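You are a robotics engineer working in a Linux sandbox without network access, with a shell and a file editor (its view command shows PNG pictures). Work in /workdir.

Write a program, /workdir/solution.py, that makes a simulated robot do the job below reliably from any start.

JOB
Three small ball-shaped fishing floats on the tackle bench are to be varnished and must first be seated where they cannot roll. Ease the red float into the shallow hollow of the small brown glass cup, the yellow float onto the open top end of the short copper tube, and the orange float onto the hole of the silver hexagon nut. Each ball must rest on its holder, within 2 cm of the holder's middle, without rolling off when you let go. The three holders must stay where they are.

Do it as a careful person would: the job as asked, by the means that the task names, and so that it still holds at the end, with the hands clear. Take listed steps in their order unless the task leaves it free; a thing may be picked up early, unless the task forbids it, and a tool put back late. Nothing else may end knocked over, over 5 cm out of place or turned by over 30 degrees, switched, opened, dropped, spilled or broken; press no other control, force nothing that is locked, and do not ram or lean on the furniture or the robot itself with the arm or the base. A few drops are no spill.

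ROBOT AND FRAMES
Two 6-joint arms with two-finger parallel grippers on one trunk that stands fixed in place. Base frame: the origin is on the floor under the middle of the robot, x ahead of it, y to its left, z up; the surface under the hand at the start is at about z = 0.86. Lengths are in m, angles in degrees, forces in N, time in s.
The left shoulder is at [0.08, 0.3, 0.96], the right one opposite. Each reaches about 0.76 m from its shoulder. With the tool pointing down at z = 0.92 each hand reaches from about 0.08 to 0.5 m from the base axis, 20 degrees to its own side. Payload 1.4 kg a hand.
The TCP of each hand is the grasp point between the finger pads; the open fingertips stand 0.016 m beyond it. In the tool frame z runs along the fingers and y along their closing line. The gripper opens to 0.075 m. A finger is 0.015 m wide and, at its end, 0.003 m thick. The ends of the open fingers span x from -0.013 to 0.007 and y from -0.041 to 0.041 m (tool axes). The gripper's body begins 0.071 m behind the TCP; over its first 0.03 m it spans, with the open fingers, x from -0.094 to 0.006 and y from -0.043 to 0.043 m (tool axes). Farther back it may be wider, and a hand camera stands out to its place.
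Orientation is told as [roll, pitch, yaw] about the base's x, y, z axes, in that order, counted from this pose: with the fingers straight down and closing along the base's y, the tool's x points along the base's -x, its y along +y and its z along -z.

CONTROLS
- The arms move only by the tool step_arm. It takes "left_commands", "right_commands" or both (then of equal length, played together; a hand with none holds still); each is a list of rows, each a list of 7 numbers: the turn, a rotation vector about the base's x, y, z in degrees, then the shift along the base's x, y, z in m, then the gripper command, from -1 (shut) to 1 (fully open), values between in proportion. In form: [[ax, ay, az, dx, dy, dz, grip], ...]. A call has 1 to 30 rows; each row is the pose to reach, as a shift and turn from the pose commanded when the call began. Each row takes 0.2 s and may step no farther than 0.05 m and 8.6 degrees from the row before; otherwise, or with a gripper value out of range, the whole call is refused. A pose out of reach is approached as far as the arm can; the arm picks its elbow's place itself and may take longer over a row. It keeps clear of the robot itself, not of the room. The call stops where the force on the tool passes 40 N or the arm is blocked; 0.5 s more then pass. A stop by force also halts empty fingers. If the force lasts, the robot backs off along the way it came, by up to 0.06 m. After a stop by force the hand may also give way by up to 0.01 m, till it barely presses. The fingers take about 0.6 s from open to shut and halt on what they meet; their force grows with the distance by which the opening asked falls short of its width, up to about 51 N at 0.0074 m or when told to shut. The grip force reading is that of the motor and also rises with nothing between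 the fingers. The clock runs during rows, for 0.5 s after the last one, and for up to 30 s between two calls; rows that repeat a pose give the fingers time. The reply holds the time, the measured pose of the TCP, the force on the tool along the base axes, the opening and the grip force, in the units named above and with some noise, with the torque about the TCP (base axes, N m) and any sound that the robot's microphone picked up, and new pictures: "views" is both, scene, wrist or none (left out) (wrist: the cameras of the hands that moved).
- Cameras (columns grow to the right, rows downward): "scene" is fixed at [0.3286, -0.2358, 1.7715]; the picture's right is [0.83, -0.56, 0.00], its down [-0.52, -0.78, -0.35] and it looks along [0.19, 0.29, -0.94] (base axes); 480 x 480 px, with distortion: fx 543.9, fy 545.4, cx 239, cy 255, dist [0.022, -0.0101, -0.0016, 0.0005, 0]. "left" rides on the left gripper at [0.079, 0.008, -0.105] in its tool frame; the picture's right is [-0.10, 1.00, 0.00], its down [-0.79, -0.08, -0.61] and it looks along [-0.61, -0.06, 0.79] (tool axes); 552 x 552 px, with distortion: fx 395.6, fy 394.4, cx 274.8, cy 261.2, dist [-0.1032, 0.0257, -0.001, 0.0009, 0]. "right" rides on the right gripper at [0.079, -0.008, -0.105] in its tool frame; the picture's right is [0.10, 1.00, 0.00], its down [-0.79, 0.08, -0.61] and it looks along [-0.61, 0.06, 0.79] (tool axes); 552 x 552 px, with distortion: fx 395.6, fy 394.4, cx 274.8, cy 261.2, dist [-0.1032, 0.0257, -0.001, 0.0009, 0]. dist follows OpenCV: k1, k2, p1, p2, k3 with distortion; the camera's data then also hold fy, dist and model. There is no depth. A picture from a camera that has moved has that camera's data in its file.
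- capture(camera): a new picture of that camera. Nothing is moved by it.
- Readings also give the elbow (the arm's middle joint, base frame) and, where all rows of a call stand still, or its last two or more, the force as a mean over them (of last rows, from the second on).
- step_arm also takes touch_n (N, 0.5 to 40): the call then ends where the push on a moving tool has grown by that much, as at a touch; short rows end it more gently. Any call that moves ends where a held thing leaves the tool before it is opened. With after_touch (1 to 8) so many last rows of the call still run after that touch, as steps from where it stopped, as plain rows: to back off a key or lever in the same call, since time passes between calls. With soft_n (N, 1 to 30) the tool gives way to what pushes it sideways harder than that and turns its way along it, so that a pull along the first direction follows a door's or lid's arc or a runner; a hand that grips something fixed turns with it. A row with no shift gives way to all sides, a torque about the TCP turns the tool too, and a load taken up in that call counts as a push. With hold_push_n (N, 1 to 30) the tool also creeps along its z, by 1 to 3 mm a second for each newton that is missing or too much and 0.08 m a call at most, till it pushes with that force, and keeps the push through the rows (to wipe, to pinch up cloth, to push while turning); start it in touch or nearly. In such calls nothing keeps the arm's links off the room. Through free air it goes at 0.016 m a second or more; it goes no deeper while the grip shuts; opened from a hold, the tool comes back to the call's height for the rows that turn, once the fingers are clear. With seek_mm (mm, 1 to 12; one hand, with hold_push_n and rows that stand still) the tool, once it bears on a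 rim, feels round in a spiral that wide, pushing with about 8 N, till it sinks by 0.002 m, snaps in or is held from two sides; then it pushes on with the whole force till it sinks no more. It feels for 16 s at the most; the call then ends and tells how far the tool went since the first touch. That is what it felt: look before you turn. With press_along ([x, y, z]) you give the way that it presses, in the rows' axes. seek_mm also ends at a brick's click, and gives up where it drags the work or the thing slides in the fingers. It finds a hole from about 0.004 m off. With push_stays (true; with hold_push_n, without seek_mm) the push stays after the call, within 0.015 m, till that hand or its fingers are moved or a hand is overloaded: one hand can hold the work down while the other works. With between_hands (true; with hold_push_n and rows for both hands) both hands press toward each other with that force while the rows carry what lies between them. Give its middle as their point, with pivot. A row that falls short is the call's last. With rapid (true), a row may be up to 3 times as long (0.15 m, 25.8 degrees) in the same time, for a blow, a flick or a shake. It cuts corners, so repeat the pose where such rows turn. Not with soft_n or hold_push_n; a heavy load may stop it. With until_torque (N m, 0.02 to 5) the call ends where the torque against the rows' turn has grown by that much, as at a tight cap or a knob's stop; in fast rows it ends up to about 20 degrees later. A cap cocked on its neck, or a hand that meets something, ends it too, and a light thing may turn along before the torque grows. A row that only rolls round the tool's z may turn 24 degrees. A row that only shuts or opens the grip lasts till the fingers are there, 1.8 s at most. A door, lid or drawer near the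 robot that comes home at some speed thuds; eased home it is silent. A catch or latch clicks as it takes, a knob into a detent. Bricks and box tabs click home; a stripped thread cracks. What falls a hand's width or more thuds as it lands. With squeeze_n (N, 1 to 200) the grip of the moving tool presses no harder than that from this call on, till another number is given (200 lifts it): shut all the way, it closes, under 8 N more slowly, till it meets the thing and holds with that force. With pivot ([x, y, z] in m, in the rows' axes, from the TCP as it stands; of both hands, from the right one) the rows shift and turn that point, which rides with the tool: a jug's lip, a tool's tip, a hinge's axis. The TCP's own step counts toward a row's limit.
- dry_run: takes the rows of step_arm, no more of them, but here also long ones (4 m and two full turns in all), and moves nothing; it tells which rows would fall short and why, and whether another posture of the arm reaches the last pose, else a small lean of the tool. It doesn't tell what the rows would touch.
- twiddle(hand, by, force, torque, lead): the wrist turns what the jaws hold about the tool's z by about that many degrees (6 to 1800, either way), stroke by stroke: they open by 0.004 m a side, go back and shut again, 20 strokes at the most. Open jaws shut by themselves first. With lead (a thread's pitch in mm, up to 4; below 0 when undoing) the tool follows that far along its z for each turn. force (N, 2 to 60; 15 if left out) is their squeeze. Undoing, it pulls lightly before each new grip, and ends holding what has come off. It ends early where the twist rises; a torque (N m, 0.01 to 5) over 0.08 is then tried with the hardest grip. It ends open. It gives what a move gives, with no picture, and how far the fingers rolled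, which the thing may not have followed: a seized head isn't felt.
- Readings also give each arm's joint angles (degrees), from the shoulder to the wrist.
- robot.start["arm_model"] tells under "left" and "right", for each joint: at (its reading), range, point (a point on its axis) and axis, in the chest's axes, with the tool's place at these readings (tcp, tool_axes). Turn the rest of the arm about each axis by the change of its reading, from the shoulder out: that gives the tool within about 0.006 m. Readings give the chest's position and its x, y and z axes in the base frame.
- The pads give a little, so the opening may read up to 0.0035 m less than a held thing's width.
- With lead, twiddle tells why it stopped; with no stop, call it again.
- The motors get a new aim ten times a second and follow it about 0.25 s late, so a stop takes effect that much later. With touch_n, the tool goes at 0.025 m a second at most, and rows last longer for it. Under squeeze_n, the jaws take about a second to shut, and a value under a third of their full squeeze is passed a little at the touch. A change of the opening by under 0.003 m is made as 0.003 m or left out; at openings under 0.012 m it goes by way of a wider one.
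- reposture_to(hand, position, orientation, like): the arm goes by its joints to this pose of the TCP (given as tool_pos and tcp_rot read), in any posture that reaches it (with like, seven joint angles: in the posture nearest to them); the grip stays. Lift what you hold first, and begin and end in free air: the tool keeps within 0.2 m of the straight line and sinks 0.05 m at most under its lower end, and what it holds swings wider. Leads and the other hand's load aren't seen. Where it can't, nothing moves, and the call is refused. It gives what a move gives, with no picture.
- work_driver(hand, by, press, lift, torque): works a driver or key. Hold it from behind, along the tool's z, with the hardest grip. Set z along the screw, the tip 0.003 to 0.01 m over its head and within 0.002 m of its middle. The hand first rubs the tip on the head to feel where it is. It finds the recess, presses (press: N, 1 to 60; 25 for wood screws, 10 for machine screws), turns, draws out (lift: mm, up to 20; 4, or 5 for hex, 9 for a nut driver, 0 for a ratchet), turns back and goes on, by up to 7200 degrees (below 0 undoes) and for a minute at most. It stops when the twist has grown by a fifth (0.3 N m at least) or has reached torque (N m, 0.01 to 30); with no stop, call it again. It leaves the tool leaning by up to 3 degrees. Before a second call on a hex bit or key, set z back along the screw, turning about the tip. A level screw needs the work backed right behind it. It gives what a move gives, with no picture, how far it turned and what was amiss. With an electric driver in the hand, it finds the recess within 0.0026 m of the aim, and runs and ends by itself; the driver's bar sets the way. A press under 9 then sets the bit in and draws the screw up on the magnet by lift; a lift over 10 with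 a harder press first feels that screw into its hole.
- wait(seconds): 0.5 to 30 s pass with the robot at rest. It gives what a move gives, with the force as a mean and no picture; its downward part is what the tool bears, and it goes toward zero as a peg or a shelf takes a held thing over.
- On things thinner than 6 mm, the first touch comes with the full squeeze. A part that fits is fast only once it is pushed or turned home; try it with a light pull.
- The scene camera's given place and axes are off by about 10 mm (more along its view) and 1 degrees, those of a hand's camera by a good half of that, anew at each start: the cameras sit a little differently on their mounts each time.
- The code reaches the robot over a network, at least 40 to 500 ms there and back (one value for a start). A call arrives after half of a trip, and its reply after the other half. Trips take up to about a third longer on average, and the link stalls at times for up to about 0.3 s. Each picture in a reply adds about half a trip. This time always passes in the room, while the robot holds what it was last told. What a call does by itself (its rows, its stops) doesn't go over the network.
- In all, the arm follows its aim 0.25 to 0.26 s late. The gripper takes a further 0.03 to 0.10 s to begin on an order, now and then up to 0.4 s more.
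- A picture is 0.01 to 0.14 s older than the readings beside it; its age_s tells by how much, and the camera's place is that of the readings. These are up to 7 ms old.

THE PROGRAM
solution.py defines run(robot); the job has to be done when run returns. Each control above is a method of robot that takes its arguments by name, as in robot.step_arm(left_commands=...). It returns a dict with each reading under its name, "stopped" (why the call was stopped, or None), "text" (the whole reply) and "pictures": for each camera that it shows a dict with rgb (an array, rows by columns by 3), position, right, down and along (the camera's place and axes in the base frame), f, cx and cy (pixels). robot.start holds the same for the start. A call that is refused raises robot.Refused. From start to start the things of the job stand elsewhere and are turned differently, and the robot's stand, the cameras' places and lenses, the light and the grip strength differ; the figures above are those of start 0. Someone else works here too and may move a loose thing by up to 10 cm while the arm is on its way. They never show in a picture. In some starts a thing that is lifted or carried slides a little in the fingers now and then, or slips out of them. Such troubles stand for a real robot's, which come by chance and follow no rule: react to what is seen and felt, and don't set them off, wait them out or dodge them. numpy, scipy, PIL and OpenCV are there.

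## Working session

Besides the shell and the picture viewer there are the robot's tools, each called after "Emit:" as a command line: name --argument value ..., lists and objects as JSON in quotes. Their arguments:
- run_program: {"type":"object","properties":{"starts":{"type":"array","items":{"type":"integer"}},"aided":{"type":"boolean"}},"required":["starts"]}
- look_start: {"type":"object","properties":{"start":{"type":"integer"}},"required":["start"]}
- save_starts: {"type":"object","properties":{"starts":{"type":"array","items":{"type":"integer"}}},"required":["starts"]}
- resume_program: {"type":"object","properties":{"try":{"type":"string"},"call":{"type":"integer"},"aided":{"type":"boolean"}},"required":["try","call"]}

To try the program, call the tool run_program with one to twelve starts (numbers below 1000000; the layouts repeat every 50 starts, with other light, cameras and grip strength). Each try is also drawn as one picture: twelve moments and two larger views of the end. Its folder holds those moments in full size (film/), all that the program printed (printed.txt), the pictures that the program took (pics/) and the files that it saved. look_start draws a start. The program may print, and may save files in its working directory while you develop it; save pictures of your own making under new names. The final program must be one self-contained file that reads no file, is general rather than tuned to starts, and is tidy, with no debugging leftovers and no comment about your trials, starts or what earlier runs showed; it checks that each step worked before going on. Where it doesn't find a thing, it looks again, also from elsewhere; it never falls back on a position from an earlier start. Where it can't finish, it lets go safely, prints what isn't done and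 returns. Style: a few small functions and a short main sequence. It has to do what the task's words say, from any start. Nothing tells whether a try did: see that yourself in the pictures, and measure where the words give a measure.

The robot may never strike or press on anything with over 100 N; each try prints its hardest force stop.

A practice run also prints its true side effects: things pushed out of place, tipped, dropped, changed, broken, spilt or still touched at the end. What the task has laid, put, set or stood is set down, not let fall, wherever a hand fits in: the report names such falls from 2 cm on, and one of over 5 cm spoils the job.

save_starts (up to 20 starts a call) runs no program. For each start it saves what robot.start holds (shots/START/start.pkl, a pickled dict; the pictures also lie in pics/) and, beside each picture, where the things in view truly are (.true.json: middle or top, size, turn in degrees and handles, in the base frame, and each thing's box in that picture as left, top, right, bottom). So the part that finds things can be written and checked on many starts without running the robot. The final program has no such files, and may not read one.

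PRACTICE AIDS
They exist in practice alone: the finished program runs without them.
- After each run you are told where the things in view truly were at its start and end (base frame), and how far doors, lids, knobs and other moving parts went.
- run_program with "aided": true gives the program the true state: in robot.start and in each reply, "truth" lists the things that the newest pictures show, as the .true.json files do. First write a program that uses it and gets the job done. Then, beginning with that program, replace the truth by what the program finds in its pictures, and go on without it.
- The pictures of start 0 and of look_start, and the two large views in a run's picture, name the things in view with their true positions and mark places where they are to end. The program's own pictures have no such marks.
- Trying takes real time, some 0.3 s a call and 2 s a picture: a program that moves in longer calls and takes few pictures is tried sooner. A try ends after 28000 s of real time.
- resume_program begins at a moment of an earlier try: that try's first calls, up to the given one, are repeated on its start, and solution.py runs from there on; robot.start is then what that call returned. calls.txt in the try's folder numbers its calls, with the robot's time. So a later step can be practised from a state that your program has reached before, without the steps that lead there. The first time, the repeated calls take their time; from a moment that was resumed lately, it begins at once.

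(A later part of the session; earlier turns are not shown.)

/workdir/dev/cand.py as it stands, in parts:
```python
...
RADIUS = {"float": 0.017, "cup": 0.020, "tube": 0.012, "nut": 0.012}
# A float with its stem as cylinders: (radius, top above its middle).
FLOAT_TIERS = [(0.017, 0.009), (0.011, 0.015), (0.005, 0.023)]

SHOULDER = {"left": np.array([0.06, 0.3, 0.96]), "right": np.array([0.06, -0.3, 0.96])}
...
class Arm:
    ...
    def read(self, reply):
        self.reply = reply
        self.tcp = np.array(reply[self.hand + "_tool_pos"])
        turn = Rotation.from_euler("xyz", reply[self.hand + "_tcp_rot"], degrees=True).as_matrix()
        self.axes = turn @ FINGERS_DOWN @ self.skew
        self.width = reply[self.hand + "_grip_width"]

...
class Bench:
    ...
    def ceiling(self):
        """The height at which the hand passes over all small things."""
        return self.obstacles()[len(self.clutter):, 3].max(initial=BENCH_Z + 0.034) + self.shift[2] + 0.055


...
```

Emit:
resume_program --try "024_start37" --call 57 --aided true

```text
start 37: the program ran to its end; ended at 285 s after 81 calls; force stops 0; side effects: bobber is still touched; picture: runs/027_start37/film.png
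truly, at the start (base frame, m): bobber middle [0.467, 0.061, 0.876], turned 14.0 degrees; copper coupler middle [0.651, 0.166, 0.877], turned 57.0 degrees; bobber middle [0.374, 0.032, 0.876], turned 30.0 degrees; caster cup middle [0.52, -0.032, 0.866], turned -37.0 degrees; bobber middle [0.494, -0.2, 0.876], turned 55.0 degrees; hex nut middle [0.588, -0.035, 0.865], turned 40.0 degrees; reel cloth middle [0.42, -0.36, 0.86], its own corners [[0.513, -0.457, 0.86], [0.506, -0.257, 0.86], [0.327, -0.263, 0.86], [0.334, -0.463, 0.86]], 100% lying open; paint brush middle [0.38, 0.299, 0.868], turned 90.0 degrees; varnish tin middle [0.63, -0.241, 0.895], turned 0.0 degrees; sanding block middle [0.42, 0.519, 0.875], turned 90.0 degrees; right top tackle chest drawer middle [0.564, -0.109, 0.703], slid to 0.0 (shut 0.0, open 0.385); middle top tackle chest drawer middle [0.565, 0.305, 0.702], slid to 0.0 (shut 0.0, open 0.385); spooler crank middle [0.62, 0.366, 0.977], turned to 0.0 degrees (shut 0.0, open 360.0); dock lamp switch middle [0.745, -0.341, 0.938], turned to -0.0 degrees (shut 0.0, open 50.0); dock lamp middle [0.771, -0.312, 1.0], turned -90.0 degrees; battery pack middle [0.77, -0.19, 0.905], turned 0.0 degrees
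truly, at the end (base frame, m): bobber middle [0.652, 0.167, 0.91], turned 32.0 degrees; copper coupler middle [0.651, 0.166, 0.877], turned 57.0 degrees; bobber middle [0.52, -0.032, 0.888], turned 32.0 degrees; caster cup middle [0.52, -0.032, 0.866], turned -37.0 degrees; bobber middle [0.569, -0.006, 0.941], turned 68.0 degrees; hex nut middle [0.588, -0.035, 0.865], turned 40.0 degrees; charger switch middle [0.7, 0.01, 0.879], turned to -0.0 degrees (shut 0.0, open 50.0); paint brush middle [0.38, 0.299, 0.868], turned 90.0 degrees; sanding block middle [0.42, 0.519, 0.875], turned 90.0 degrees; varnish tin middle [0.63, -0.241, 0.895], turned 0.0 degrees; battery pack middle [0.77, -0.19, 0.905], turned 0.0 degrees; reel spool middle [0.42, 0.64, 0.878], turned -90.0 degrees; spooler crank middle [0.62, 0.366, 0.977], turned to 0.0 degrees (shut 0.0, open 360.0); reel spool middle [0.42, 0.73, 0.878], turned -90.0 degrees; pack charger cord middle [0.906, -0.084, 0.89]; battery pack middle [0.82, 0.25, 0.905], turned 0.0 degrees
truly, parts that move: right top tackle chest drawer slides from 0 (shut) to 385 (open) mm: 0 at the start, 0 to 0 on the way, 0 at the end; middle top tackle chest drawer slides from 0 (shut) to 385 (open) mm: 0 at the start, 0 to 0 on the way, 0 at the end; spooler crank turns from 0 (shut) to 360 (open) degrees: 0 at the start, 0 to 0 on the way, 0 at the end; dock lamp switch turns from 0 (shut) to 50 (open) degrees: -0 at the start, -0 to -0 on the way, -0 at the end; charger switch turns from 0 (shut) to 50 (open) degrees: -0 at the start, -0 to -0 on the way, -0 at the end
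(0.024, 0.017) hit red rel. to held: fwd -30 left 16 up -33 red [ 0.522 -0.032  0.888] [ 0.525 -0.032  0.89 ] miss z 3.6 [0.0, -35.0, 26.6]
(0.035, 0.017) none red rel. to held: fwd -36 left 17 up -7 red [ 0.521 -0.031  0.888] [ 0.521 -0.031  0.888] miss z 2.4 [-0.1, -32.7, 26.7]
(0.05, 0.017) none red rel. to held: fwd -57 left 16 up -61 red [ 0.521 -0.031  0.888] [ 0.521 -0.031  0.888] miss z 15.1 [0.0, -33.8, 26.6]
(0.035, 0) hit red rel. to held: fwd -31 left 2 up -24 red [ 0.521 -0.031  0.888] [ 0.52  -0.032  0.888] miss z -18.2 [-0.1, -31.2, 26.8]
(0.05, 0) none red rel. to held: fwd -59 left -2 up -58 red [ 0.52  -0.032  0.888] [ 0.52  -0.032  0.888] miss z 19.9 [0.1, -34.6, 26.5]
(0.035, 0.03) none red rel. to held: fwd -36 left 29 up -1 red [ 0.52  -0.032  0.888] [ 0.52  -0.032  0.888] miss z -2.7 [-0.2, -32.2, 26.6]
(0.05, 0.03) none red rel. to held: fwd -60 left 29 up -61 red [ 0.52  -0.032  0.888] [ 0.52  -0.032  0.888] miss z 19.0 [-0.3, -34.5, 26.7]
(0.035, -0.017) none red rel. to held: fwd -34 left -17 up 3 red [ 0.52  -0.032  0.888] [ 0.52  -0.032  0.888] miss z -6.6 [0.0, -31.8, 26.6]
(0.07, 0.017) none red rel. to held: fwd -57 left -2 up -57 red [ 0.52  -0.032  0.888] [ 0.52  -0.032  0.888] miss z 11.6 [-0.2, -33.3, 26.4]
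```

```bash
cd /workdir && cp solution.py dev/x_probe.py && cp dev/main.py solution.py
```

```text
(no output)
```

```bash
cd /workdir && md5sum solution.py dev/main.py dev/cand.py && python - <<'EOF'
import cv2,numpy as np,glob
fs=sorted(glob.glob('runs/026_start37/pics/*_right.png'))[-6:]
ims=[]
for f in fs:
    im=cv2.imread(f)[20:320,190:450]; im=np.uint8(255*(im/255.)**0.6); im=cv2.resize(im,None,fx=2.2,fy=2.2,interpolation=cv2.INTER_CUBIC)
    cv2.putText(im,f.split('/')[-1],(5,20),0,0.7,(0,255,0),2); ims.append(im)
cv2.imwrite('dev/v.png',np.vstack([np.hstack(ims[:3]),np.hstack(ims[3:])]))
EOF
```

```text
46ac8635b792e66b40b43a02fa57c261  solution.py
46ac8635b792e66b40b43a02fa57c261  dev/main.py
b5cb801d64e47b5ce31bdb9ca0604933  dev/cand.py
```

View /workdir/dev/v.png

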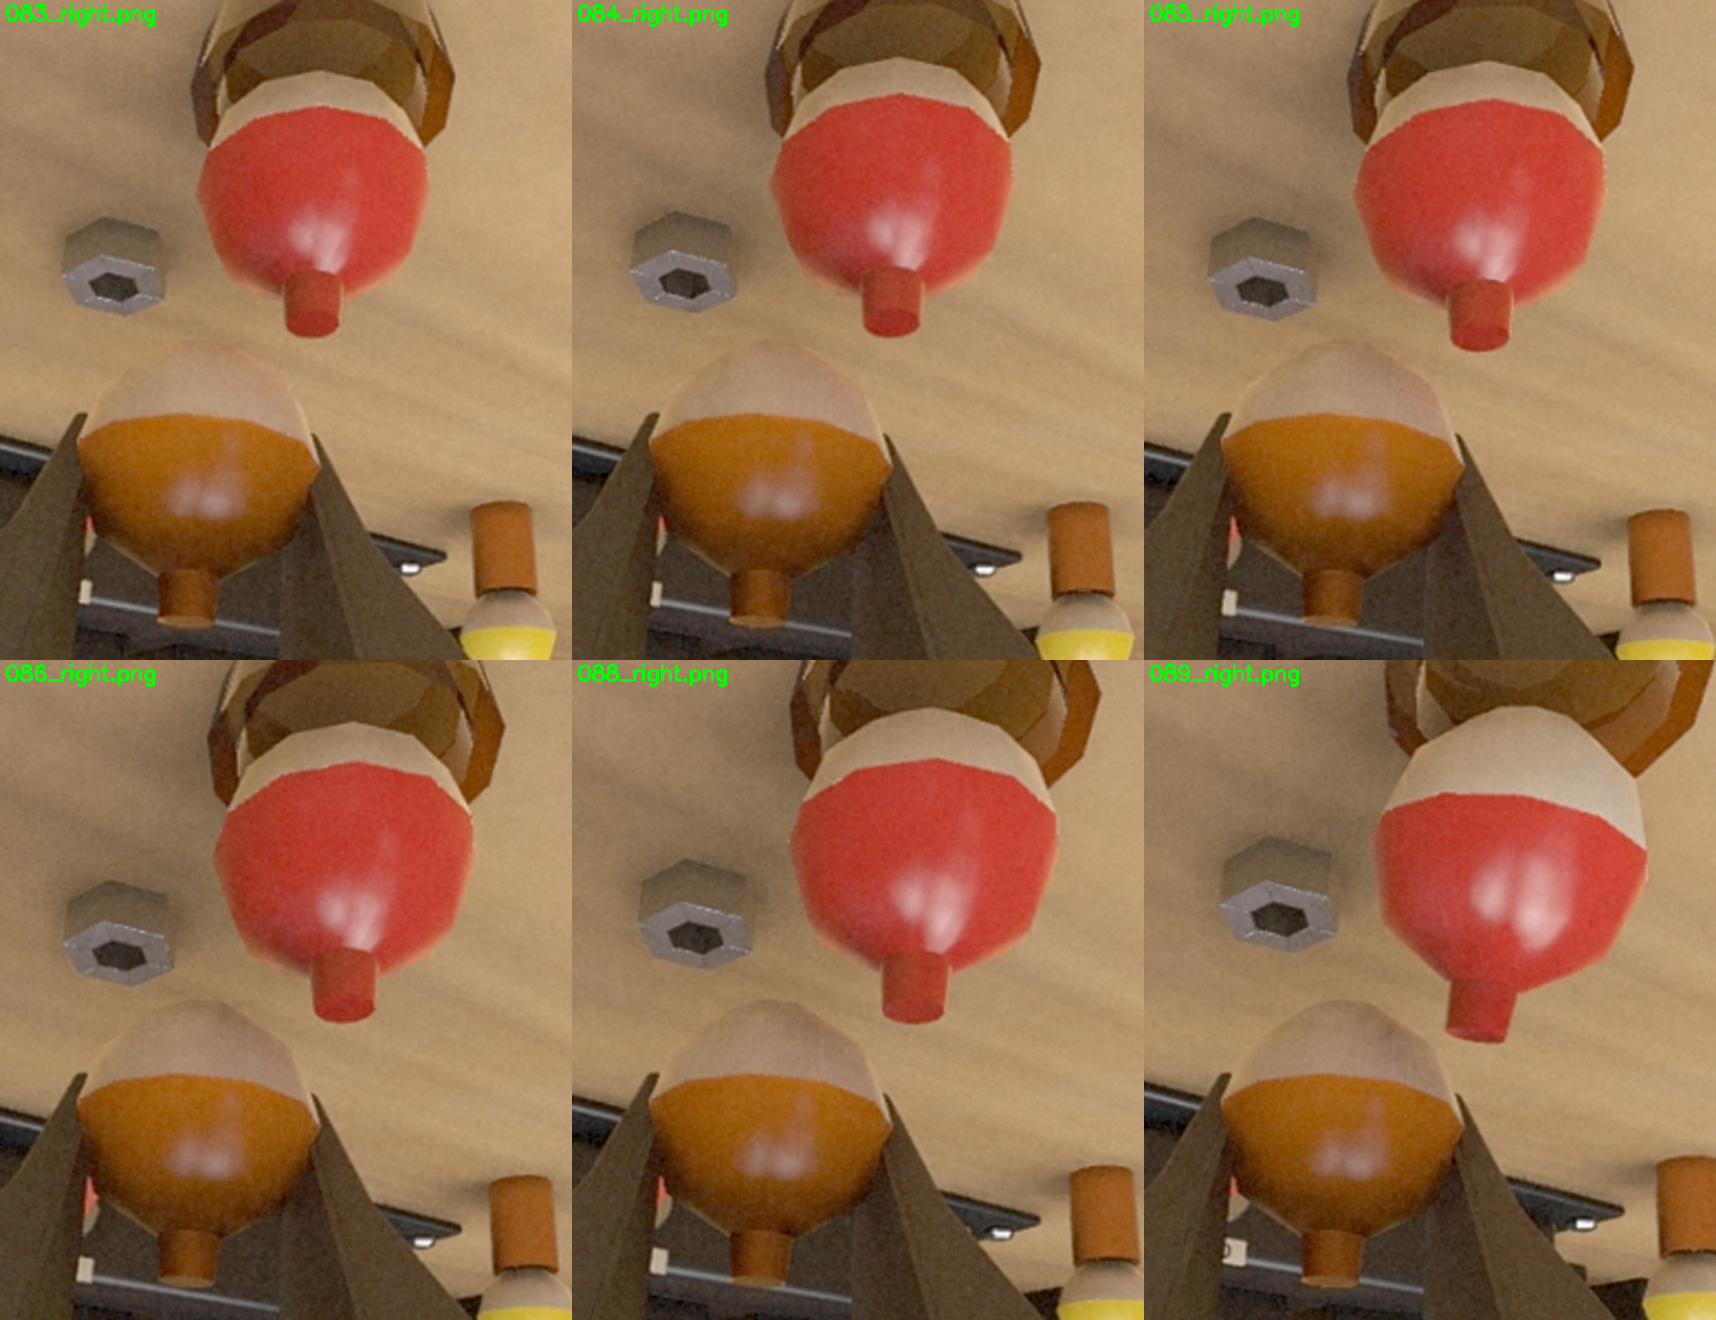

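```bash
cd /workdir/dev && export OMP_NUM_THREADS=1 OPENBLAS_NUM_THREADS=1 && python - <<'EOF'
s=open('cand.py').read()
def rep(a,b):
    global s
    assert s.count(a)==1,(s.count(a),a); s=s.replace(a,b)
rep('''# A float with its stem as cylinders: (radius, top above its middle).
FLOAT_TIERS = [(0.017, 0.009), (0.011, 0.015), (0.005, 0.023)]
''','''# The room left to a float as cylinders (radius, top above its middle); a touch at the stem tips it over.
FLOAT_TIERS = [(0.017, 0.009), (0.012, 0.016), (0.008, 0.03)]
''')
open('cand.py','w').write(s)
EOF
python pl2.py; diff main.py cand.py
```

```text
 4 red    l 11.2 sw 10/  0 l40 r0.493 g  1/ 41(3, 7)  |  l 15.7 sw  5/ -5 l40 r0.494 g  4/ 49(3, 7)
 4 yellow l  8.2 sw 10/  0 l34 r0.430 g -4/ 83(3, 11)  |  l  9.3 sw-45/ -5 l34 r0.430 g  4/ 81(0, 11)
 9 red    r  7.8 sw-40/  0 l48 r0.495 g 20/ 11(2, 0)  |  r 11.0 sw-35/ -5 l48 r0.496 g 17/ 20(0, 12)
14 yellow l  6.3 sw  0/ 10 l48 r0.498 g 78/ 36(2, 8)  |  l 12.1 sw  5/  5 l48 r0.496 g 81/ 33(0, 2)
16 red    r  9.7 sw -0/  0 l54 r0.517 g 23/ 31(0, 12)  |  r 10.0 sw -5/ -5 l54 r0.517 g 26/ 24(0, 0)
17 red    r  5.1 sw-40/ 20 l50 r0.497 g 12/ 28(1, 11)  |  r  5.2 sw 35/ 15 l48 r0.500 g 14/ 19(0, 3)
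18 orange r  3.2 sw  0/ 20 l50 r0.494 g 99/ 17(0, 7)  |  r  3.1 sw -5/ 15 l48 r0.497 g 99/ 15(0, 7)
20 red    l  1.2 sw  0/ 30 l32 r0.484 g 42/ 16(3, 7)  |  r  0.8 sw -5/ 15 l34 r0.483 g 60/ 16(0, 7)
21 red    r  1.0 sw 30/ -0 l36 r0.487 g 16/ 61(1, 11)  |  r  1.4 sw 25/ -5 l34 r0.496 g 16/ 62(1, 11)
22 orange r 28.2 sw  0/-10 l58 r0.519 g 99/ 99(0, 5)  |  r 28.1 sw -5/-15 l58 r0.522 g 99/ 99(0, 5)
23 red    l 14.0 sw-20/  0 l56 r0.520 g 22/ 77(0, 0)  |  l 14.6 sw-25/ -5 l56 r0.521 g 26/ 97(1, 13)
24 red    l  1.2 sw-10/  0 l42 r0.498 g 12/ 51(2, 8)  |  l  2.2 sw-15/ -5 l42 r0.499 g 16/ 68(2, 8)
28 red    l 17.2 sw-40/  0 l52 r0.508 g  4/ 79(0, 11)  |  l 16.4 sw-35/ -5 l52 r0.509 g  3/ 92(1, 11)
34 red    r  9.5 sw  0/ 10 l50 r0.499 g 24/ 45(0, 4)  |  r 14.0 sw -5/  5 l50 r0.497 g 24/ 42(0, 4)
35 red    r  7.6 sw-10/  0 l48 r0.492 g 19/ 25(2, 12)  |  r 12.2 sw -5/  5 l48 r0.492 g 20/ 25(0, 2)
36 red    l  5.8 sw-10/ 10 l46 r0.494 g 20/ 48(0, 0)  |  l  9.3 sw -5/  5 l46 r0.492 g 19/ 37(0, 0)
37 orange r  3.0 sw  0/  0 l34 r0.493 g 99/  5(3, 7)  |  r  4.0 sw -5/  5 l34 r0.494 g 99/  8(1, 8)
38 red    r  5.7 sw  0/ 10 l36 r0.497 g  4/ 15(3, 7)  |  r  6.5 sw -5/  5 l38 r0.487 g  6/ 14(3, 7)
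[-4.  1.  4.  4.  5. 11. 12. 12. 15. 16. 16. 17. 18. 19. 19. 20. 20. 20.
 20. 22.]
[ 3.  4.  4.  6.  8. 14. 14. 15. 16. 16. 16. 17. 17. 19. 19. 19. 20. 20.
 20. 20.]
20a21,22
> # The room left to a float as cylinders (radius, top above its middle); a touch at the stem tips it over.
> FLOAT_TIERS = [(0.017, 0.009), (0.012, 0.016), (0.008, 0.03)]
24a27
> PICK_OPENING = 0.058
26,27c29,30
< # In the tool frame: where a float is grasped, an open fingertip, and balls (x, y, z, radius) that
< # cover the hand camera, its line of sight, the float, the fingers and the gripper's body.
---
> # In the tool frame: where a float is grasped, an open fingertip, and balls (x, y, z, radius) that cover
> # the hand camera, its line of sight, the float and the gripper's body, and a finger from its inner face.
31,34c34,36
<                  [0.028, 0, -0.032, 0.004], [0, 0, 0.008, 0.012]]
<                 + [[x, side * y, z, r] for side in (1, -1)
<                    for x, y, z, r in ((0, 0.03, 0.008, 0.007), (0, 0.037, -0.03, 0.012), (0, 0.048, -0.075, 0.012),
<                                       (-0.035, 0.048, -0.07, 0.012), (0, 0.08, -0.11, 0.012))])
---
>                  [0.028, 0, -0.032, 0.004], [0, 0, 0.008, 0.017], [0, 0.08, -0.11, 0.012], [0, -0.08, -0.11, 0.012]])
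> FINGER = np.array([[0, 0.001, 0.008, 0.007], [0, 0.008, -0.03, 0.012], [0, 0.019, -0.075, 0.012],
>                    [-0.035, 0.019, -0.07, 0.012]])
98c100
<     floats = [lathe(parts), lathe(parts, tilt=180)] + [lathe(parts, tilt=90, turn=t) for t in range(0, 360, 15)]
---
>     floats = [lathe(parts)] + [lathe(parts, 24, tilt, t) for tilt in (75, 90, 105) for t in range(0, 360, 15)]
239c241
<         """That one of a float's models which has the painted half on the side where it is seen."""
---
>         """Those of a float's models which come nearest to having the painted half where it is seen."""
243c245
<         return max(models, key=lambda model: paint @ np.tanh(facing @ stem(model) / 0.002))
---
>         return sorted(models, key=lambda model: -paint @ np.tanh(facing @ stem(model) / 0.002))[:9]
252c254
<             exact = [self.painted_like(exact, spot)]
---
>             exact = exact[:1] + self.painted_like(exact[1:], spot)
294,296c296,300
< def slope(axes):
<     """The way in: forward and down, along which no joint has to turn back."""
<     return unit(0.9 * unit(axes[:, 2] * FLAT) - UP)
---
> def way_in(hand, spot, axes, laden):
>     """Forward and down, so no joint has to turn back; with a float also slant, so the first takes up its play."""
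>     way = unit(0.9 * unit(axes[:, 2] * FLAT) - UP)
>     aside = unit(np.cross(UP, spot - SHOULDER[hand]))
>     return way + aside * np.copysign(max(0, 0.16 * laden - abs(way @ aside)), way @ aside)
528c532,533
<             rows.append([*place[:2], RADIUS[kind(name)], place[2] + (0.022 if name in HOLDER else 0)])
---
>             tiers = FLOAT_TIERS if name in HOLDER else [(RADIUS[name], 0)]
>             rows += [[*place[:2], radius, place[2] + top] for radius, top in tiers]
556a562
>         bench.refuted = [(other, place) for other, place in bench.refuted if other != name]
576,580c582,593
< def clearance(tcp, axes, obstacles):
<     """The least gap from the hand to the obstacles on the way in."""
<     points = np.vstack([tcp + HAND[:, :3] @ axes.T - gap * slope(axes) for gap in (0, 0.02, 0.04, 0.07, 0.1)])
<     aside = apart(points[:, None], obstacles[:, :3]) - obstacles[:, 2]
<     above = points[:, None, 2] - obstacles[:, 3]
---
> def swept(tcp, axes, way, laden):
>     """Balls (x, y, z, radius) that cover the hand on its way in, below which it may dip between two steps."""
>     for back in (0, 0.02, 0.04, 0.06, 0.085):
>         finger = FINGER + [0, RADIUS["float"] if laden and back else PICK_OPENING / 2, 0, 0]
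>         balls = np.vstack([HAND, finger, finger * [1, -1, 1, 1]])
>         yield np.c_[tcp - back * way - min(0.3 * back, 0.012) * UP + balls[:, :3] @ axes.T, balls[:, 3]]
> 
> 
> def clearance(balls, obstacles):
>     """The least gap between balls and upright cylinders."""
>     aside = apart(balls[:, None], obstacles) - obstacles[:, 2]
>     above = balls[:, None, 2] - obstacles[:, 3]
582c595
<     return (gaps.min(1) - np.tile(HAND[:, 3], 5)).min()
---
>     return (gaps.min(1) - balls[:, 3]).min()
585c598
< def postures(arm, bench, place, obstacles, tried):
---
> def postures(arm, bench, place, obstacles, tried, laden):
592c605
<         for swing in range(-50, 51, 10):
---
>         for swing in range(-55, 56, 10):
598c611,612
<                 gap = min(clearance(tcp, axes, near), below + 0.005)
---
>                 way = way_in(arm.hand, place + bench.shift, axes, laden)
>                 gap = min(clearance(np.vstack([*swept(tcp, axes, way, laden)]), near), below + 0.005)
612,613c626,627
<         puts = postures(arm, bench, goal, bench.obstacles(colour, HOLDER[colour]), tried)
<         picks = postures(arm, bench, start, bench.obstacles(colour), tried) if puts else []
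---
>         puts = postures(arm, bench, goal, bench.obstacles(colour, HOLDER[colour]), tried, laden=True)
>         picks = postures(arm, bench, start, bench.obstacles(colour), tried, laden=False) if puts else []
664,669d677
< def veered(way, spot, hand):
<     """The way in, made slant enough for the arm's first joint to take up its play."""
<     aside = unit(np.cross(UP, spot - SHOULDER[hand]))
<     return way + aside * np.copysign(max(0, 0.16 - abs(way @ aside)), way @ aside)
< 
< 
683c691
<     way = veered(slope(axes), spot, arm.hand) if arm.colour else slope(axes)
---
>     way = way_in(arm.hand, spot, axes, laden=bool(arm.colour))
703c711
<     arm.opening = 0.058
---
>     arm.opening = PICK_OPENING
737a746
>     way = way_in(arm.hand, spot, axes, laden=False)
739c748
<         arm.move(spot - arm.axes @ arm.hold - gap * slope(axes), step=0.012)
---
>         arm.move(spot - arm.axes @ arm.hold - gap * way, step=0.012)
```

```bash
cd /workdir/dev && python - <<'EOF'
s=open('cand.py').read()
a='+ self.shift[2] + 0.055'
assert s.count(a)==1
open('cand.py','w').write(s.replace(a,'+ self.shift[2] + 0.048'))
EOF
cd .. && cat dev/cand.py dev/wrap.py > solution.py && python -c "import ast;ast.parse(open('solution.py').read())" && cat dev/p4.py
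```

```text
# per placement: truth before/after release; and event list
import sys,glob,pickle,numpy as np
from scipy.spatial.transform import Rotation as R
np.set_printoptions(precision=1,suppress=True,linewidth=220,formatter={'float':lambda v:'%4.1f'%v})
H={'cup':('caster cup',.888),'tube':('copper coupler',.910),'nut':('hex nut',.886)}
A=[]; V='-v' in sys.argv
for pat in [a for a in sys.argv[1:] if a!='-v']:
  for f in sorted(glob.glob(f'/workdir/runs/{pat}/log.pkl')):
    L=pickle.load(open(f,'rb')); name=f.split('/')[-2][4:]; T0={}
    for tag,d in L:
        for t in d.get('truth',[]):
            if 'centre' in t: T0.setdefault(t['name'],np.array(t['centre']))
    for i,(tag,d) in enumerate(L):
        for t in d.get('truth',[]):
            if 'centre' in t: T0[t['name']]=np.array(t['centre'])
        if 'seat_float/let_go' in tag and 'still' not in L[i+1][0] and 'let_go' not in L[i+1][0]:
            h=d['hand']; k=max(j for j in range(i) if 'close_in' in L[j][0]); p=L[k][1]; tcp=np.array(p[h+'_tool_pos'])
            hol=min(H,key=lambda n:np.linalg.norm((T0[H[n][0]]-tcp)[:2])); c=T0[H[hol][0]].copy(); c[2]=H[hol][1]
            ax=R.from_euler('xyz',p[h+'_tcp_rot'],degrees=True).as_matrix()@np.diag([-1,1,-1.])
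            o=ax[:,2]*[1,1,0]; o/=np.linalg.norm(o); B=np.array([o,np.cross([0,0,1],o),[0,0,1]])
            def bob(d):
                t=min((t for t in d['truth'] if t['name']=='bobber'),key=lambda t:np.linalg.norm(np.array(t['centre'])-c)); return B@(np.array(t['centre'])-c)*1000,t['tilt']
            a,ta=bob(p); b,tb=bob(d); miss=B@(tcp-p['state']['aim'])*1000
            legs=sum('close_in' in L[j][0] for j in range(k-6,k+1))
            A.append(np.r_[a,miss,b])
            if V or np.hypot(*b[:2])>5 or abs(a[2])>3: print(name.ljust(8),i,h[0],hol.ljust(4),'lean %.0f'%np.degrees(np.arccos(-ax[2,2])),'legs',legs,'miss',miss,'held',a,'tilt',ta,'creep',B@(np.array(d[h+'_tool_pos'])-tcp)*1000,'end',b,tb)
A=np.array(A); print(len(A),'held|miss|end mean',A.mean(0),'sd',A.std(0))
```

Emit:
run_program --starts '[37,137,187,104,78,88,118]' --aided true

```text
start 37: the program ran to its end; ended at 187 s after 69 calls; force stops 0; side effects: none; picture: runs/028_start37/film.png
truly, at the start (base frame, m): bobber middle [0.467, 0.061, 0.876], turned 14.0 degrees; copper coupler middle [0.651, 0.166, 0.877], turned 57.0 degrees; bobber middle [0.374, 0.032, 0.876], turned 30.0 degrees; caster cup middle [0.52, -0.032, 0.866], turned -37.0 degrees; bobber middle [0.494, -0.2, 0.876], turned 55.0 degrees; hex nut middle [0.588, -0.035, 0.865], turned 40.0 degrees; reel cloth middle [0.42, -0.36, 0.86], its own corners [[0.513, -0.457, 0.86], [0.506, -0.257, 0.86], [0.327, -0.263, 0.86], [0.334, -0.463, 0.86]], 100% lying open; paint brush middle [0.38, 0.299, 0.868], turned 90.0 degrees; varnish tin middle [0.63, -0.241, 0.895], turned 0.0 degrees; sanding block middle [0.42, 0.519, 0.875], turned 90.0 degrees; right top tackle chest drawer middle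 [0.564, -0.109, 0.703], slid to 0.0 (shut 0.0, open 0.385); middle top tackle chest drawer middle [0.565, 0.305, 0.702], slid to 0.0 (shut 0.0, open 0.385); spooler crank middle [0.62, 0.366, 0.977], turned to 0.0 degrees (shut 0.0, open 360.0); dock lamp switch middle [0.745, -0.341, 0.938], turned to -0.0 degrees (shut 0.0, open 50.0); dock lamp middle [0.771, -0.312, 1.0], turned -90.0 degrees; battery pack middle [0.77, -0.19, 0.905], turned 0.0 degrees
truly, at the end (base frame, m): bobber middle [0.659, 0.165, 0.91], turned 32.0 degrees; copper coupler middle [0.651, 0.166, 0.877], turned 57.0 degrees; bobber middle [0.522, -0.032, 0.888], turned 33.0 degrees; caster cup middle [0.52, -0.032, 0.866], turned -37.0 degrees; bobber middle [0.587, -0.036, 0.886], turned 79.0 degrees; paint brush middle [0.38, 0.299, 0.868], turned 90.0 degrees; sanding block middle [0.42, 0.519, 0.875], turned 90.0 degrees; reel cloth middle [0.42, -0.36, 0.86], its own corners [[0.513, -0.457, 0.86], [0.506, -0.257, 0.86], [0.327, -0.263, 0.86], [0.334, -0.463, 0.86]], 100% lying open; spooler crank middle [0.62, 0.366, 0.977], turned to 0.0 degrees (shut 0.0, open 360.0); dock sign middle [0.42, -0.73, 0.88], turned -90.0 degrees; varnish tin middle [0.63, -0.241, 0.895], turned 0.0 degrees; aerator switch middle [0.66, -0.625, 0.891], turned to -0.0 degrees (shut 0.0, open 50.0)
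truly, parts that move: right top tackle chest drawer slides from 0 (shut) to 385 (open) mm: 0 at the start, 0 to 0 on the way, 0 at the end; middle top tackle chest drawer slides from 0 (shut) to 385 (open) mm: 0 at the start, 0 to 0 on the way, 0 at the end; spooler crank turns from 0 (shut) to 360 (open) degrees: 0 at the start, 0 to 0 on the way, 0 at the end; dock lamp switch turns from 0 (shut) to 50 (open) degrees: -0 at the start, -0 to -0 on the way, -0 at the end; aerator switch turns from 0 (shut) to 50 (open) degrees: -0 at the start, -0 to -0 on the way, -0 at the end; charger switch turns from 0 (shut) to 50 (open) degrees: -0 at the start, -0 to -0 on the way, -0 at the end; right second tackle chest drawer slides from 0 (shut) to 385 (open) mm: 0 at the start, 0 to 0 on the way, 0 at the end

start 137: the program ran to its end; ended at 173 s after 68 calls; force stops 0; side effects: none; picture: runs/028_start137/film.png
truly, at the start (base frame, m): bobber middle [0.467, 0.061, 0.876], turned 14.0 degrees; copper coupler middle [0.651, 0.166, 0.877], turned 57.0 degrees; bobber middle [0.374, 0.032, 0.876], turned 30.0 degrees; caster cup middle [0.52, -0.032, 0.866], turned -37.0 degrees; bobber middle [0.494, -0.2, 0.876], turned 55.0 degrees; hex nut middle [0.588, -0.035, 0.865], turned 40.0 degrees; reel cloth middle [0.42, -0.36, 0.86], its own corners [[0.513, -0.457, 0.86], [0.506, -0.257, 0.86], [0.327, -0.263, 0.86], [0.334, -0.463, 0.86]], 100% lying open; paint brush middle [0.38, 0.299, 0.868], turned 90.0 degrees; varnish tin middle [0.63, -0.241, 0.895], turned 0.0 degrees; sanding block middle [0.42, 0.519, 0.875], turned 90.0 degrees; right top tackle chest drawer middle [0.564, -0.109, 0.703], slid to 0.0 (shut 0.0, open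 0.385); middle top tackle chest drawer middle [0.565, 0.305, 0.702], slid to 0.0 (shut 0.0, open 0.385); spooler crank middle [0.62, 0.366, 0.977], turned to 0.0 degrees (shut 0.0, open 360.0); dock lamp middle [0.771, -0.312, 1.0], turned -90.0 degrees; battery pack middle [0.77, -0.19, 0.905], turned 0.0 degrees; dock sign middle [0.42, -0.73, 0.88], turned -90.0 degrees
truly, at the end (base frame, m): bobber middle [0.649, 0.168, 0.91], turned 43.0 degrees; copper coupler middle [0.651, 0.166, 0.877], turned 57.0 degrees; bobber middle [0.524, -0.033, 0.888], turned 26.0 degrees; caster cup middle [0.52, -0.032, 0.866], turned -37.0 degrees; bobber middle [0.586, -0.037, 0.886], turned 79.0 degrees; paint brush middle [0.38, 0.299, 0.868], turned 90.0 degrees; sanding block middle [0.42, 0.519, 0.875], turned 90.0 degrees; reel cloth middle [0.42, -0.36, 0.86], its own corners [[0.513, -0.457, 0.86], [0.506, -0.257, 0.86], [0.327, -0.263, 0.86], [0.334, -0.463, 0.86]], 100% lying open; spooler crank middle [0.62, 0.366, 0.977], turned to 0.0 degrees (shut 0.0, open 360.0); dock sign middle [0.42, -0.73, 0.88], turned -90.0 degrees; varnish tin middle [0.63, -0.241, 0.895], turned 0.0 degrees; aerator switch middle [0.66, -0.625, 0.891], turned to -0.0 degrees (shut 0.0, open 50.0)
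truly, parts that move: right top tackle chest drawer slides from 0 (shut) to 385 (open) mm: 0 at the start, 0 to 0 on the way, 0 at the end; middle top tackle chest drawer slides from 0 (shut) to 385 (open) mm: 0 at the start, 0 to 0 on the way, 0 at the end; spooler crank turns from 0 (shut) to 360 (open) degrees: 0 at the start, 0 to 0 on the way, 0 at the end; aerator switch turns from 0 (shut) to 50 (open) degrees: -0 at the start, -0 to -0 on the way, -0 at the end; charger switch turns from 0 (shut) to 50 (open) degrees: -0 at the start, -0 to -0 on the way, -0 at the end; right second tackle chest drawer slides from 0 (shut) to 385 (open) mm: 0 at the start, 0 to 0 on the way, 0 at the end; dock lamp switch turns from 0 (shut) to 50 (open) degrees: -0 at the start, -0 to -0 on the way, -0 at the end

start 187: the program ran to its end; ended at 177 s after 68 calls; force stops 0; side effects: none; picture: runs/028_start187/film.png
truly, at the start (base frame, m): bobber middle [0.467, 0.061, 0.876], turned 14.0 degrees; copper coupler middle [0.651, 0.166, 0.877], turned 57.0 degrees; bobber middle [0.374, 0.032, 0.876], turned 30.0 degrees; caster cup middle [0.52, -0.032, 0.866], turned -37.0 degrees; bobber middle [0.494, -0.2, 0.876], turned 55.0 degrees; hex nut middle [0.588, -0.035, 0.865], turned 40.0 degrees; reel cloth middle [0.42, -0.36, 0.86], its own corners [[0.513, -0.457, 0.86], [0.506, -0.257, 0.86], [0.327, -0.263, 0.86], [0.334, -0.463, 0.86]], 100% lying open; paint brush middle [0.38, 0.299, 0.868], turned 90.0 degrees; varnish tin middle [0.63, -0.241, 0.895], turned 0.0 degrees; sanding block middle [0.42, 0.519, 0.875], turned 90.0 degrees; right top tackle chest drawer middle [0.564, -0.109, 0.703], slid to 0.0 (shut 0.0, open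 0.385); middle top tackle chest drawer middle [0.565, 0.305, 0.702], slid to 0.0 (shut 0.0, open 0.385); spooler crank middle [0.62, 0.366, 0.977], turned to 0.0 degrees (shut 0.0, open 360.0); dock lamp switch middle [0.745, -0.341, 0.938], turned to -0.0 degrees (shut 0.0, open 50.0); dock lamp middle [0.771, -0.312, 1.0], turned -90.0 degrees; battery pack middle [0.77, -0.19, 0.905], turned 0.0 degrees
truly, at the end (base frame, m): bobber middle [0.65, 0.168, 0.91], turned 33.0 degrees; copper coupler middle [0.651, 0.166, 0.877], turned 57.0 degrees; bobber middle [0.52, -0.031, 0.888], turned 34.0 degrees; caster cup middle [0.52, -0.032, 0.866], turned -37.0 degrees; bobber middle [0.589, -0.035, 0.886], turned 79.0 degrees; paint brush middle [0.38, 0.299, 0.868], turned 90.0 degrees; reel cloth middle [0.42, -0.36, 0.86], its own corners [[0.513, -0.457, 0.86], [0.506, -0.257, 0.86], [0.327, -0.263, 0.86], [0.334, -0.463, 0.86]], 100% lying open; spooler crank middle [0.62, 0.366, 0.977], turned to 0.0 degrees (shut 0.0, open 360.0); dock sign middle [0.42, -0.73, 0.88], turned -90.0 degrees; varnish tin middle [0.63, -0.241, 0.895], turned 0.0 degrees; aerator switch middle [0.66, -0.625, 0.891], turned to -0.0 degrees (shut 0.0, open 50.0)
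truly, parts that move: right top tackle chest drawer slides from 0 (shut) to 385 (open) mm: 0 at the start, 0 to 0 on the way, 0 at the end; middle top tackle chest drawer slides from 0 (shut) to 385 (open) mm: 0 at the start, 0 to 0 on the way, 0 at the end; spooler crank turns from 0 (shut) to 360 (open) degrees: 0 at the start, 0 to 0 on the way, 0 at the end; dock lamp switch turns from 0 (shut) to 50 (open) degrees: -0 at the start, -0 to -0 on the way, -0 at the end; aerator switch turns from 0 (shut) to 50 (open) degrees: -0 at the start, -0 to -0 on the way, -0 at the end; charger switch turns from 0 (shut) to 50 (open) degrees: -0 at the start, -0 to -0 on the way, -0 at the end; right second tackle chest drawer slides from 0 (shut) to 385 (open) mm: 0 at the start, 0 to 0 on the way, 0 at the end

start 104: the program ran to its end; ended at 162 s after 67 calls; force stops 0; side effects: none; picture: runs/028_start104/film.png
truly, at the start (base frame, m): bobber middle [0.47, 0.059, 0.876], turned 167.0 degrees; copper coupler middle [0.555, 0.165, 0.877], turned 62.0 degrees; bobber middle [0.448, -0.003, 0.876], turned -13.0 degrees; caster cup middle [0.669, 0.198, 0.866], turned -14.0 degrees; bobber middle [0.413, 0.049, 0.876], turned -10.0 degrees; hex nut middle [0.509, -0.002, 0.865], turned -29.0 degrees; reel cloth middle [0.42, -0.31, 0.86], its own corners [[0.513, -0.407, 0.86], [0.506, -0.207, 0.86], [0.327, -0.213, 0.86], [0.334, -0.413, 0.86]], 100% lying open; paint brush middle [0.38, 0.337, 0.868], turned 90.0 degrees; varnish tin middle [0.63, -0.203, 0.895], turned 0.0 degrees; middle top tackle chest drawer middle [0.565, 0.355, 0.702], slid to 0.0 (shut 0.0, open 0.385); right top tackle chest drawer middle [0.564, -0.059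, 0.703], slid to 0.0 (shut 0.0, open 0.385); dock lamp switch middle [0.745, -0.303, 0.938], turned to -0.0 degrees (shut 0.0, open 50.0); dock lamp middle [0.771, -0.274, 1.0], turned -90.0 degrees; battery pack middle [0.77, -0.14, 0.905], turned 0.0 degrees
truly, at the end (base frame, m): bobber middle [0.555, 0.165, 0.91], turned -138.0 degrees; copper coupler middle [0.555, 0.165, 0.877], turned 62.0 degrees; bobber middle [0.67, 0.197, 0.888], turned 17.0 degrees; caster cup middle [0.669, 0.198, 0.866], turned -14.0 degrees; bobber middle [0.511, -0.002, 0.886], turned -9.0 degrees; hex nut middle [0.509, -0.002, 0.865], turned -29.0 degrees; paint brush middle [0.38, 0.337, 0.868], turned 90.0 degrees; reel cloth middle [0.42, -0.31, 0.86], its own corners [[0.513, -0.407, 0.86], [0.506, -0.207, 0.86], [0.327, -0.213, 0.86], [0.334, -0.413, 0.86]], 100% lying open; dock sign middle [0.42, -0.68, 0.88], turned -90.0 degrees; aerator switch middle [0.66, -0.575, 0.891], turned to -0.0 degrees (shut 0.0, open 50.0); middle top tackle chest drawer middle [0.565, 0.355, 0.702], slid to 0.0 (shut 0.0, open 0.385); varnish tin middle [0.63, -0.203, 0.895], turned 0.0 degrees
truly, parts that move: middle top tackle chest drawer slides from 0 (shut) to 385 (open) mm: 0 at the start, 0 to 0 on the way, 0 at the end; right top tackle chest drawer slides from 0 (shut) to 385 (open) mm: 0 at the start, 0 to 0 on the way, 0 at the end; dock lamp switch turns from 0 (shut) to 50 (open) degrees: -0 at the start, -0 to -0 on the way, -0 at the end; aerator switch turns from 0 (shut) to 50 (open) degrees: -0 at the start, -0 to -0 on the way, -0 at the end; charger switch turns from 0 (shut) to 50 (open) degrees: -0 at the start, -0 to -0 on the way, -0 at the end; right second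 tackle chest drawer slides from 0 (shut) to 385 (open) mm: 0 at the start, 0 to 0 on the way, 0 at the end

start 78: the program ran to its end; ended at 165 s after 68 calls; force stops 0; side effects: none; picture: runs/028_start78/film.png
truly, at the start (base frame, m): bobber middle [0.459, -0.004, 0.876], turned -102.0 degrees; copper coupler middle [0.582, 0.22, 0.877], turned -128.0 degrees; bobber middle [0.515, 0.008, 0.876], turned -177.0 degrees; caster cup middle [0.682, 0.016, 0.866], turned -125.0 degrees; bobber middle [0.439, -0.263, 0.876], turned 96.0 degrees; hex nut middle [0.546, -0.262, 0.865], turned -95.0 degrees; paint brush middle [0.493, 0.18, 0.868], turned 90.0 degrees; sanding block middle [0.533, 0.4, 0.875], turned 90.0 degrees; reel cloth middle [0.47, -0.41, 0.86], its own corners [[0.563, -0.507, 0.86], [0.556, -0.307, 0.86], [0.377, -0.313, 0.86], [0.384, -0.513, 0.86]], 100% lying open; spooler crank middle [0.67, 0.316, 0.977], turned to 0.0 degrees (shut 0.0, open 360.0); middle top tackle chest drawer middle [0.615, 0.255, 0.702], slid to 0.0 (shut 0.0, open 0.385); right top tackle chest drawer middle [0.614, -0.159, 0.703], slid to 0.0 (shut 0.0, open 0.385); middle second tackle chest drawer middle [0.615, 0.255, 0.517], slid to 0.0 (shut 0.0, open 0.385); varnish tin middle [0.743, -0.36, 0.895], turned 0.0 degrees
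truly, at the end (base frame, m): bobber middle [0.582, 0.22, 0.91], turned -74.0 degrees; copper coupler middle [0.582, 0.22, 0.877], turned -128.0 degrees; bobber middle [0.681, 0.016, 0.888], turned -140.0 degrees; caster cup middle [0.682, 0.016, 0.866], turned -125.0 degrees; bobber middle [0.546, -0.262, 0.886], turned 94.0 degrees; hex nut middle [0.546, -0.262, 0.865], turned -95.0 degrees; reel cloth middle [0.47, -0.41, 0.86], its own corners [[0.563, -0.507, 0.86], [0.556, -0.307, 0.86], [0.377, -0.313, 0.86], [0.384, -0.513, 0.86]], 100% lying open; sanding block middle [0.533, 0.4, 0.875], turned 90.0 degrees; paint brush middle [0.493, 0.18, 0.868], turned 90.0 degrees; spooler crank middle [0.67, 0.316, 0.977], turned to 0.0 degrees (shut 0.0, open 360.0); dock sign middle [0.47, -0.78, 0.88], turned -90.0 degrees
truly, parts that move: spooler crank turns from 0 (shut) to 360 (open) degrees: 0 at the start, 0 to 0 on the way, 0 at the end; middle top tackle chest drawer slides from 0 (shut) to 385 (open) mm: 0 at the start, 0 to 0 on the way, 0 at the end; right top tackle chest drawer slides from 0 (shut) to 385 (open) mm: 0 at the start, 0 to 0 on the way, 0 at the end; middle second tackle chest drawer slides from 0 (shut) to 385 (open) mm: 0 at the start, 0 to 0 on the way, 0 at the end; charger switch turns from 0 (shut) to 50 (open) degrees: -0 at the start, -0 to -0 on the way, -0 at the end; right second tackle chest drawer slides from 0 (shut) to 385 (open) mm: 0 at the start, 0 to 0 on the way, 0 at the end; dock lamp switch turns from 0 (shut) to 50 (open) degrees: -0 at the start, -0 to -0 on the way, -0 at the end

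start 88: the program ran to its end; ended at 166 s after 70 calls; force stops 0; side effects: none; picture: runs/028_start88/film.png
truly, at the start (base frame, m): bobber middle [0.473, 0.068, 0.876], turned 81.0 degrees; copper coupler middle [0.602, 0.204, 0.877], turned -31.0 degrees; bobber middle [0.54, 0.077, 0.876], turned 41.0 degrees; caster cup middle [0.615, -0.069, 0.866], turned -35.0 degrees; bobber middle [0.548, -0.065, 0.876], turned -137.0 degrees; hex nut middle [0.521, -0.163, 0.865], turned -175.0 degrees; paint brush middle [0.467, 0.28, 0.868], turned 90.0 degrees; reel cloth middle [0.47, -0.31, 0.86], its own corners [[0.563, -0.407, 0.86], [0.556, -0.207, 0.86], [0.377, -0.213, 0.86], [0.384, -0.413, 0.86]], 100% lying open; sanding block middle [0.507, 0.5, 0.875], turned 90.0 degrees; middle top tackle chest drawer middle [0.615, 0.355, 0.702], slid to 0.0 (shut 0.0, open 0.385); varnish tin middle [0.717, -0.26, 0.895], turned 0.0 degrees; right top tackle chest drawer middle [0.614, -0.059, 0.703], slid to 0.0 (shut 0.0, open 0.385); charger switch middle [0.75, 0.06, 0.879], turned to -0.0 degrees (shut 0.0, open 50.0); middle second tackle chest drawer middle [0.615, 0.355, 0.517], slid to 0.0 (shut 0.0, open 0.385); dock lamp switch middle [0.832, -0.36, 0.938], turned to -0.0 degrees (shut 0.0, open 50.0)
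truly, at the end (base frame, m): bobber middle [0.603, 0.203, 0.91], turned 111.0 degrees; copper coupler middle [0.602, 0.204, 0.877], turned -31.0 degrees; bobber middle [0.617, -0.07, 0.888], turned 36.0 degrees; caster cup middle [0.615, -0.069, 0.866], turned -35.0 degrees; bobber middle [0.521, -0.163, 0.886], turned -147.0 degrees; hex nut middle [0.521, -0.163, 0.865], turned -175.0 degrees; reel cloth middle [0.47, -0.31, 0.86], its own corners [[0.563, -0.407, 0.86], [0.556, -0.207, 0.86], [0.377, -0.213, 0.86], [0.384, -0.413, 0.86]], 100% lying open; paint brush middle [0.467, 0.28, 0.868], turned 90.0 degrees; dock sign middle [0.47, -0.68, 0.88], turned -90.0 degrees; middle top tackle chest drawer middle [0.615, 0.355, 0.702], slid to 0.0 (shut 0.0, open 0.385)
truly, parts that move: middle top tackle chest drawer slides from 0 (shut) to 385 (open) mm: 0 at the start, 0 to 0 on the way, 0 at the end; right top tackle chest drawer slides from 0 (shut) to 385 (open) mm: 0 at the start, 0 to 0 on the way, 0 at the end; charger switch turns from 0 (shut) to 50 (open) degrees: -0 at the start, -0 to -0 on the way, -0 at the end; middle second tackle chest drawer slides from 0 (shut) to 385 (open) mm: 0 at the start, 0 to 0 on the way, 0 at the end; dock lamp switch turns from 0 (shut) to 50 (open) degrees: -0 at the start, -0 to -0 on the way, -0 at the end; spooler crank turns from 0 (shut) to 360 (open) degrees: 0 at the start, 0 to 0 on the way, 0 at the end; aerator switch turns from 0 (shut) to 50 (open) degrees: -0 at the start, -0 to -0 on the way, -0 at the end; right second tackle chest drawer slides from 0 (shut) to 385 (open) mm: 0 at the start, 0 to 0 on the way, 0 at the end

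start 118: the program ran to its end; ended at 284 s after 111 calls; force stops 0; side effects: none; picture: runs/028_start118/film.png
truly, at the start (base frame, m): bobber middle [0.496, 0.003, 0.876], turned -108.0 degrees; copper coupler middle [0.482, 0.232, 0.877], turned 95.0 degrees; bobber middle [0.568, -0.145, 0.876], turned -116.0 degrees; caster cup middle [0.697, -0.102, 0.866], turned -156.0 degrees; bobber middle [0.446, -0.083, 0.876], turned -53.0 degrees; hex nut middle [0.697, -0.165, 0.865], turned -99.0 degrees; reel cloth middle [0.47, -0.36, 0.86], its own corners [[0.563, -0.457, 0.86], [0.556, -0.257, 0.86], [0.377, -0.263, 0.86], [0.384, -0.463, 0.86]], 100% lying open; paint brush middle [0.393, 0.23, 0.868], turned 90.0 degrees; sanding block middle [0.433, 0.45, 0.875], turned 90.0 degrees; varnish tin middle [0.643, -0.31, 0.895], turned 0.0 degrees; right top tackle chest drawer middle [0.614, -0.109, 0.703], slid to 0.0 (shut 0.0, open 0.385); middle top tackle chest drawer middle [0.615, 0.305, 0.702], slid to 0.0 (shut 0.0, open 0.385); spooler crank middle [0.67, 0.366, 0.977], turned to 0.0 degrees (shut 0.0, open 360.0); dock lamp middle [0.784, -0.381, 1.0], turned -90.0 degrees; battery pack middle [0.82, -0.19, 0.905], turned 0.0 degrees
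truly, at the end (base frame, m): bobber middle [0.481, 0.232, 0.909], turned -95.0 degrees; copper coupler middle [0.482, 0.232, 0.877], turned 95.0 degrees; bobber middle [0.702, -0.098, 0.888], turned -101.0 degrees; caster cup middle [0.697, -0.102, 0.866], turned -156.0 degrees; bobber middle [0.696, -0.165, 0.886], turned -56.0 degrees; sanding block middle [0.433, 0.45, 0.875], turned 90.0 degrees; reel cloth middle [0.47, -0.36, 0.86], its own corners [[0.563, -0.457, 0.86], [0.556, -0.257, 0.86], [0.377, -0.263, 0.86], [0.384, -0.463, 0.86]], 100% lying open; paint brush middle [0.393, 0.23, 0.868], turned 90.0 degrees; dock sign middle [0.47, -0.73, 0.88], turned -90.0 degrees; spooler crank middle [0.67, 0.366, 0.977], turned to 0.0 degrees (shut 0.0, open 360.0); varnish tin middle [0.643, -0.31, 0.895], turned 0.0 degrees
truly, parts that move: right top tackle chest drawer slides from 0 (shut) to 385 (open) mm: 0 at the start, 0 to 0 on the way, 0 at the end; middle top tackle chest drawer slides from 0 (shut) to 385 (open) mm: 0 at the start, 0 to 0 on the way, 0 at the end; spooler crank turns from 0 (shut) to 360 (open) degrees: 0 at the start, 0 to 0 on the way, 0 at the end; charger switch turns from 0 (shut) to 50 (open) degrees: -0 at the start, -0 to -0 on the way, -0 at the end; dock lamp switch turns from 0 (shut) to 50 (open) degrees: -0 at the start, -0 to -0 on the way, -0 at the end
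Setback: the yellow float slipped out of the fingers
Setback: the yellow float slipped out of the fingers
Setback: the fingers have no square grip on the yellow float
```

```bash
cd /workdir && cp dev/main.py solution.py && ls -d runs/* | tail -8
```

```text
runs/027_start37
runs/028_start104
runs/028_start118
runs/028_start137
runs/028_start187
runs/028_start37
runs/028_start78
runs/028_start88
```

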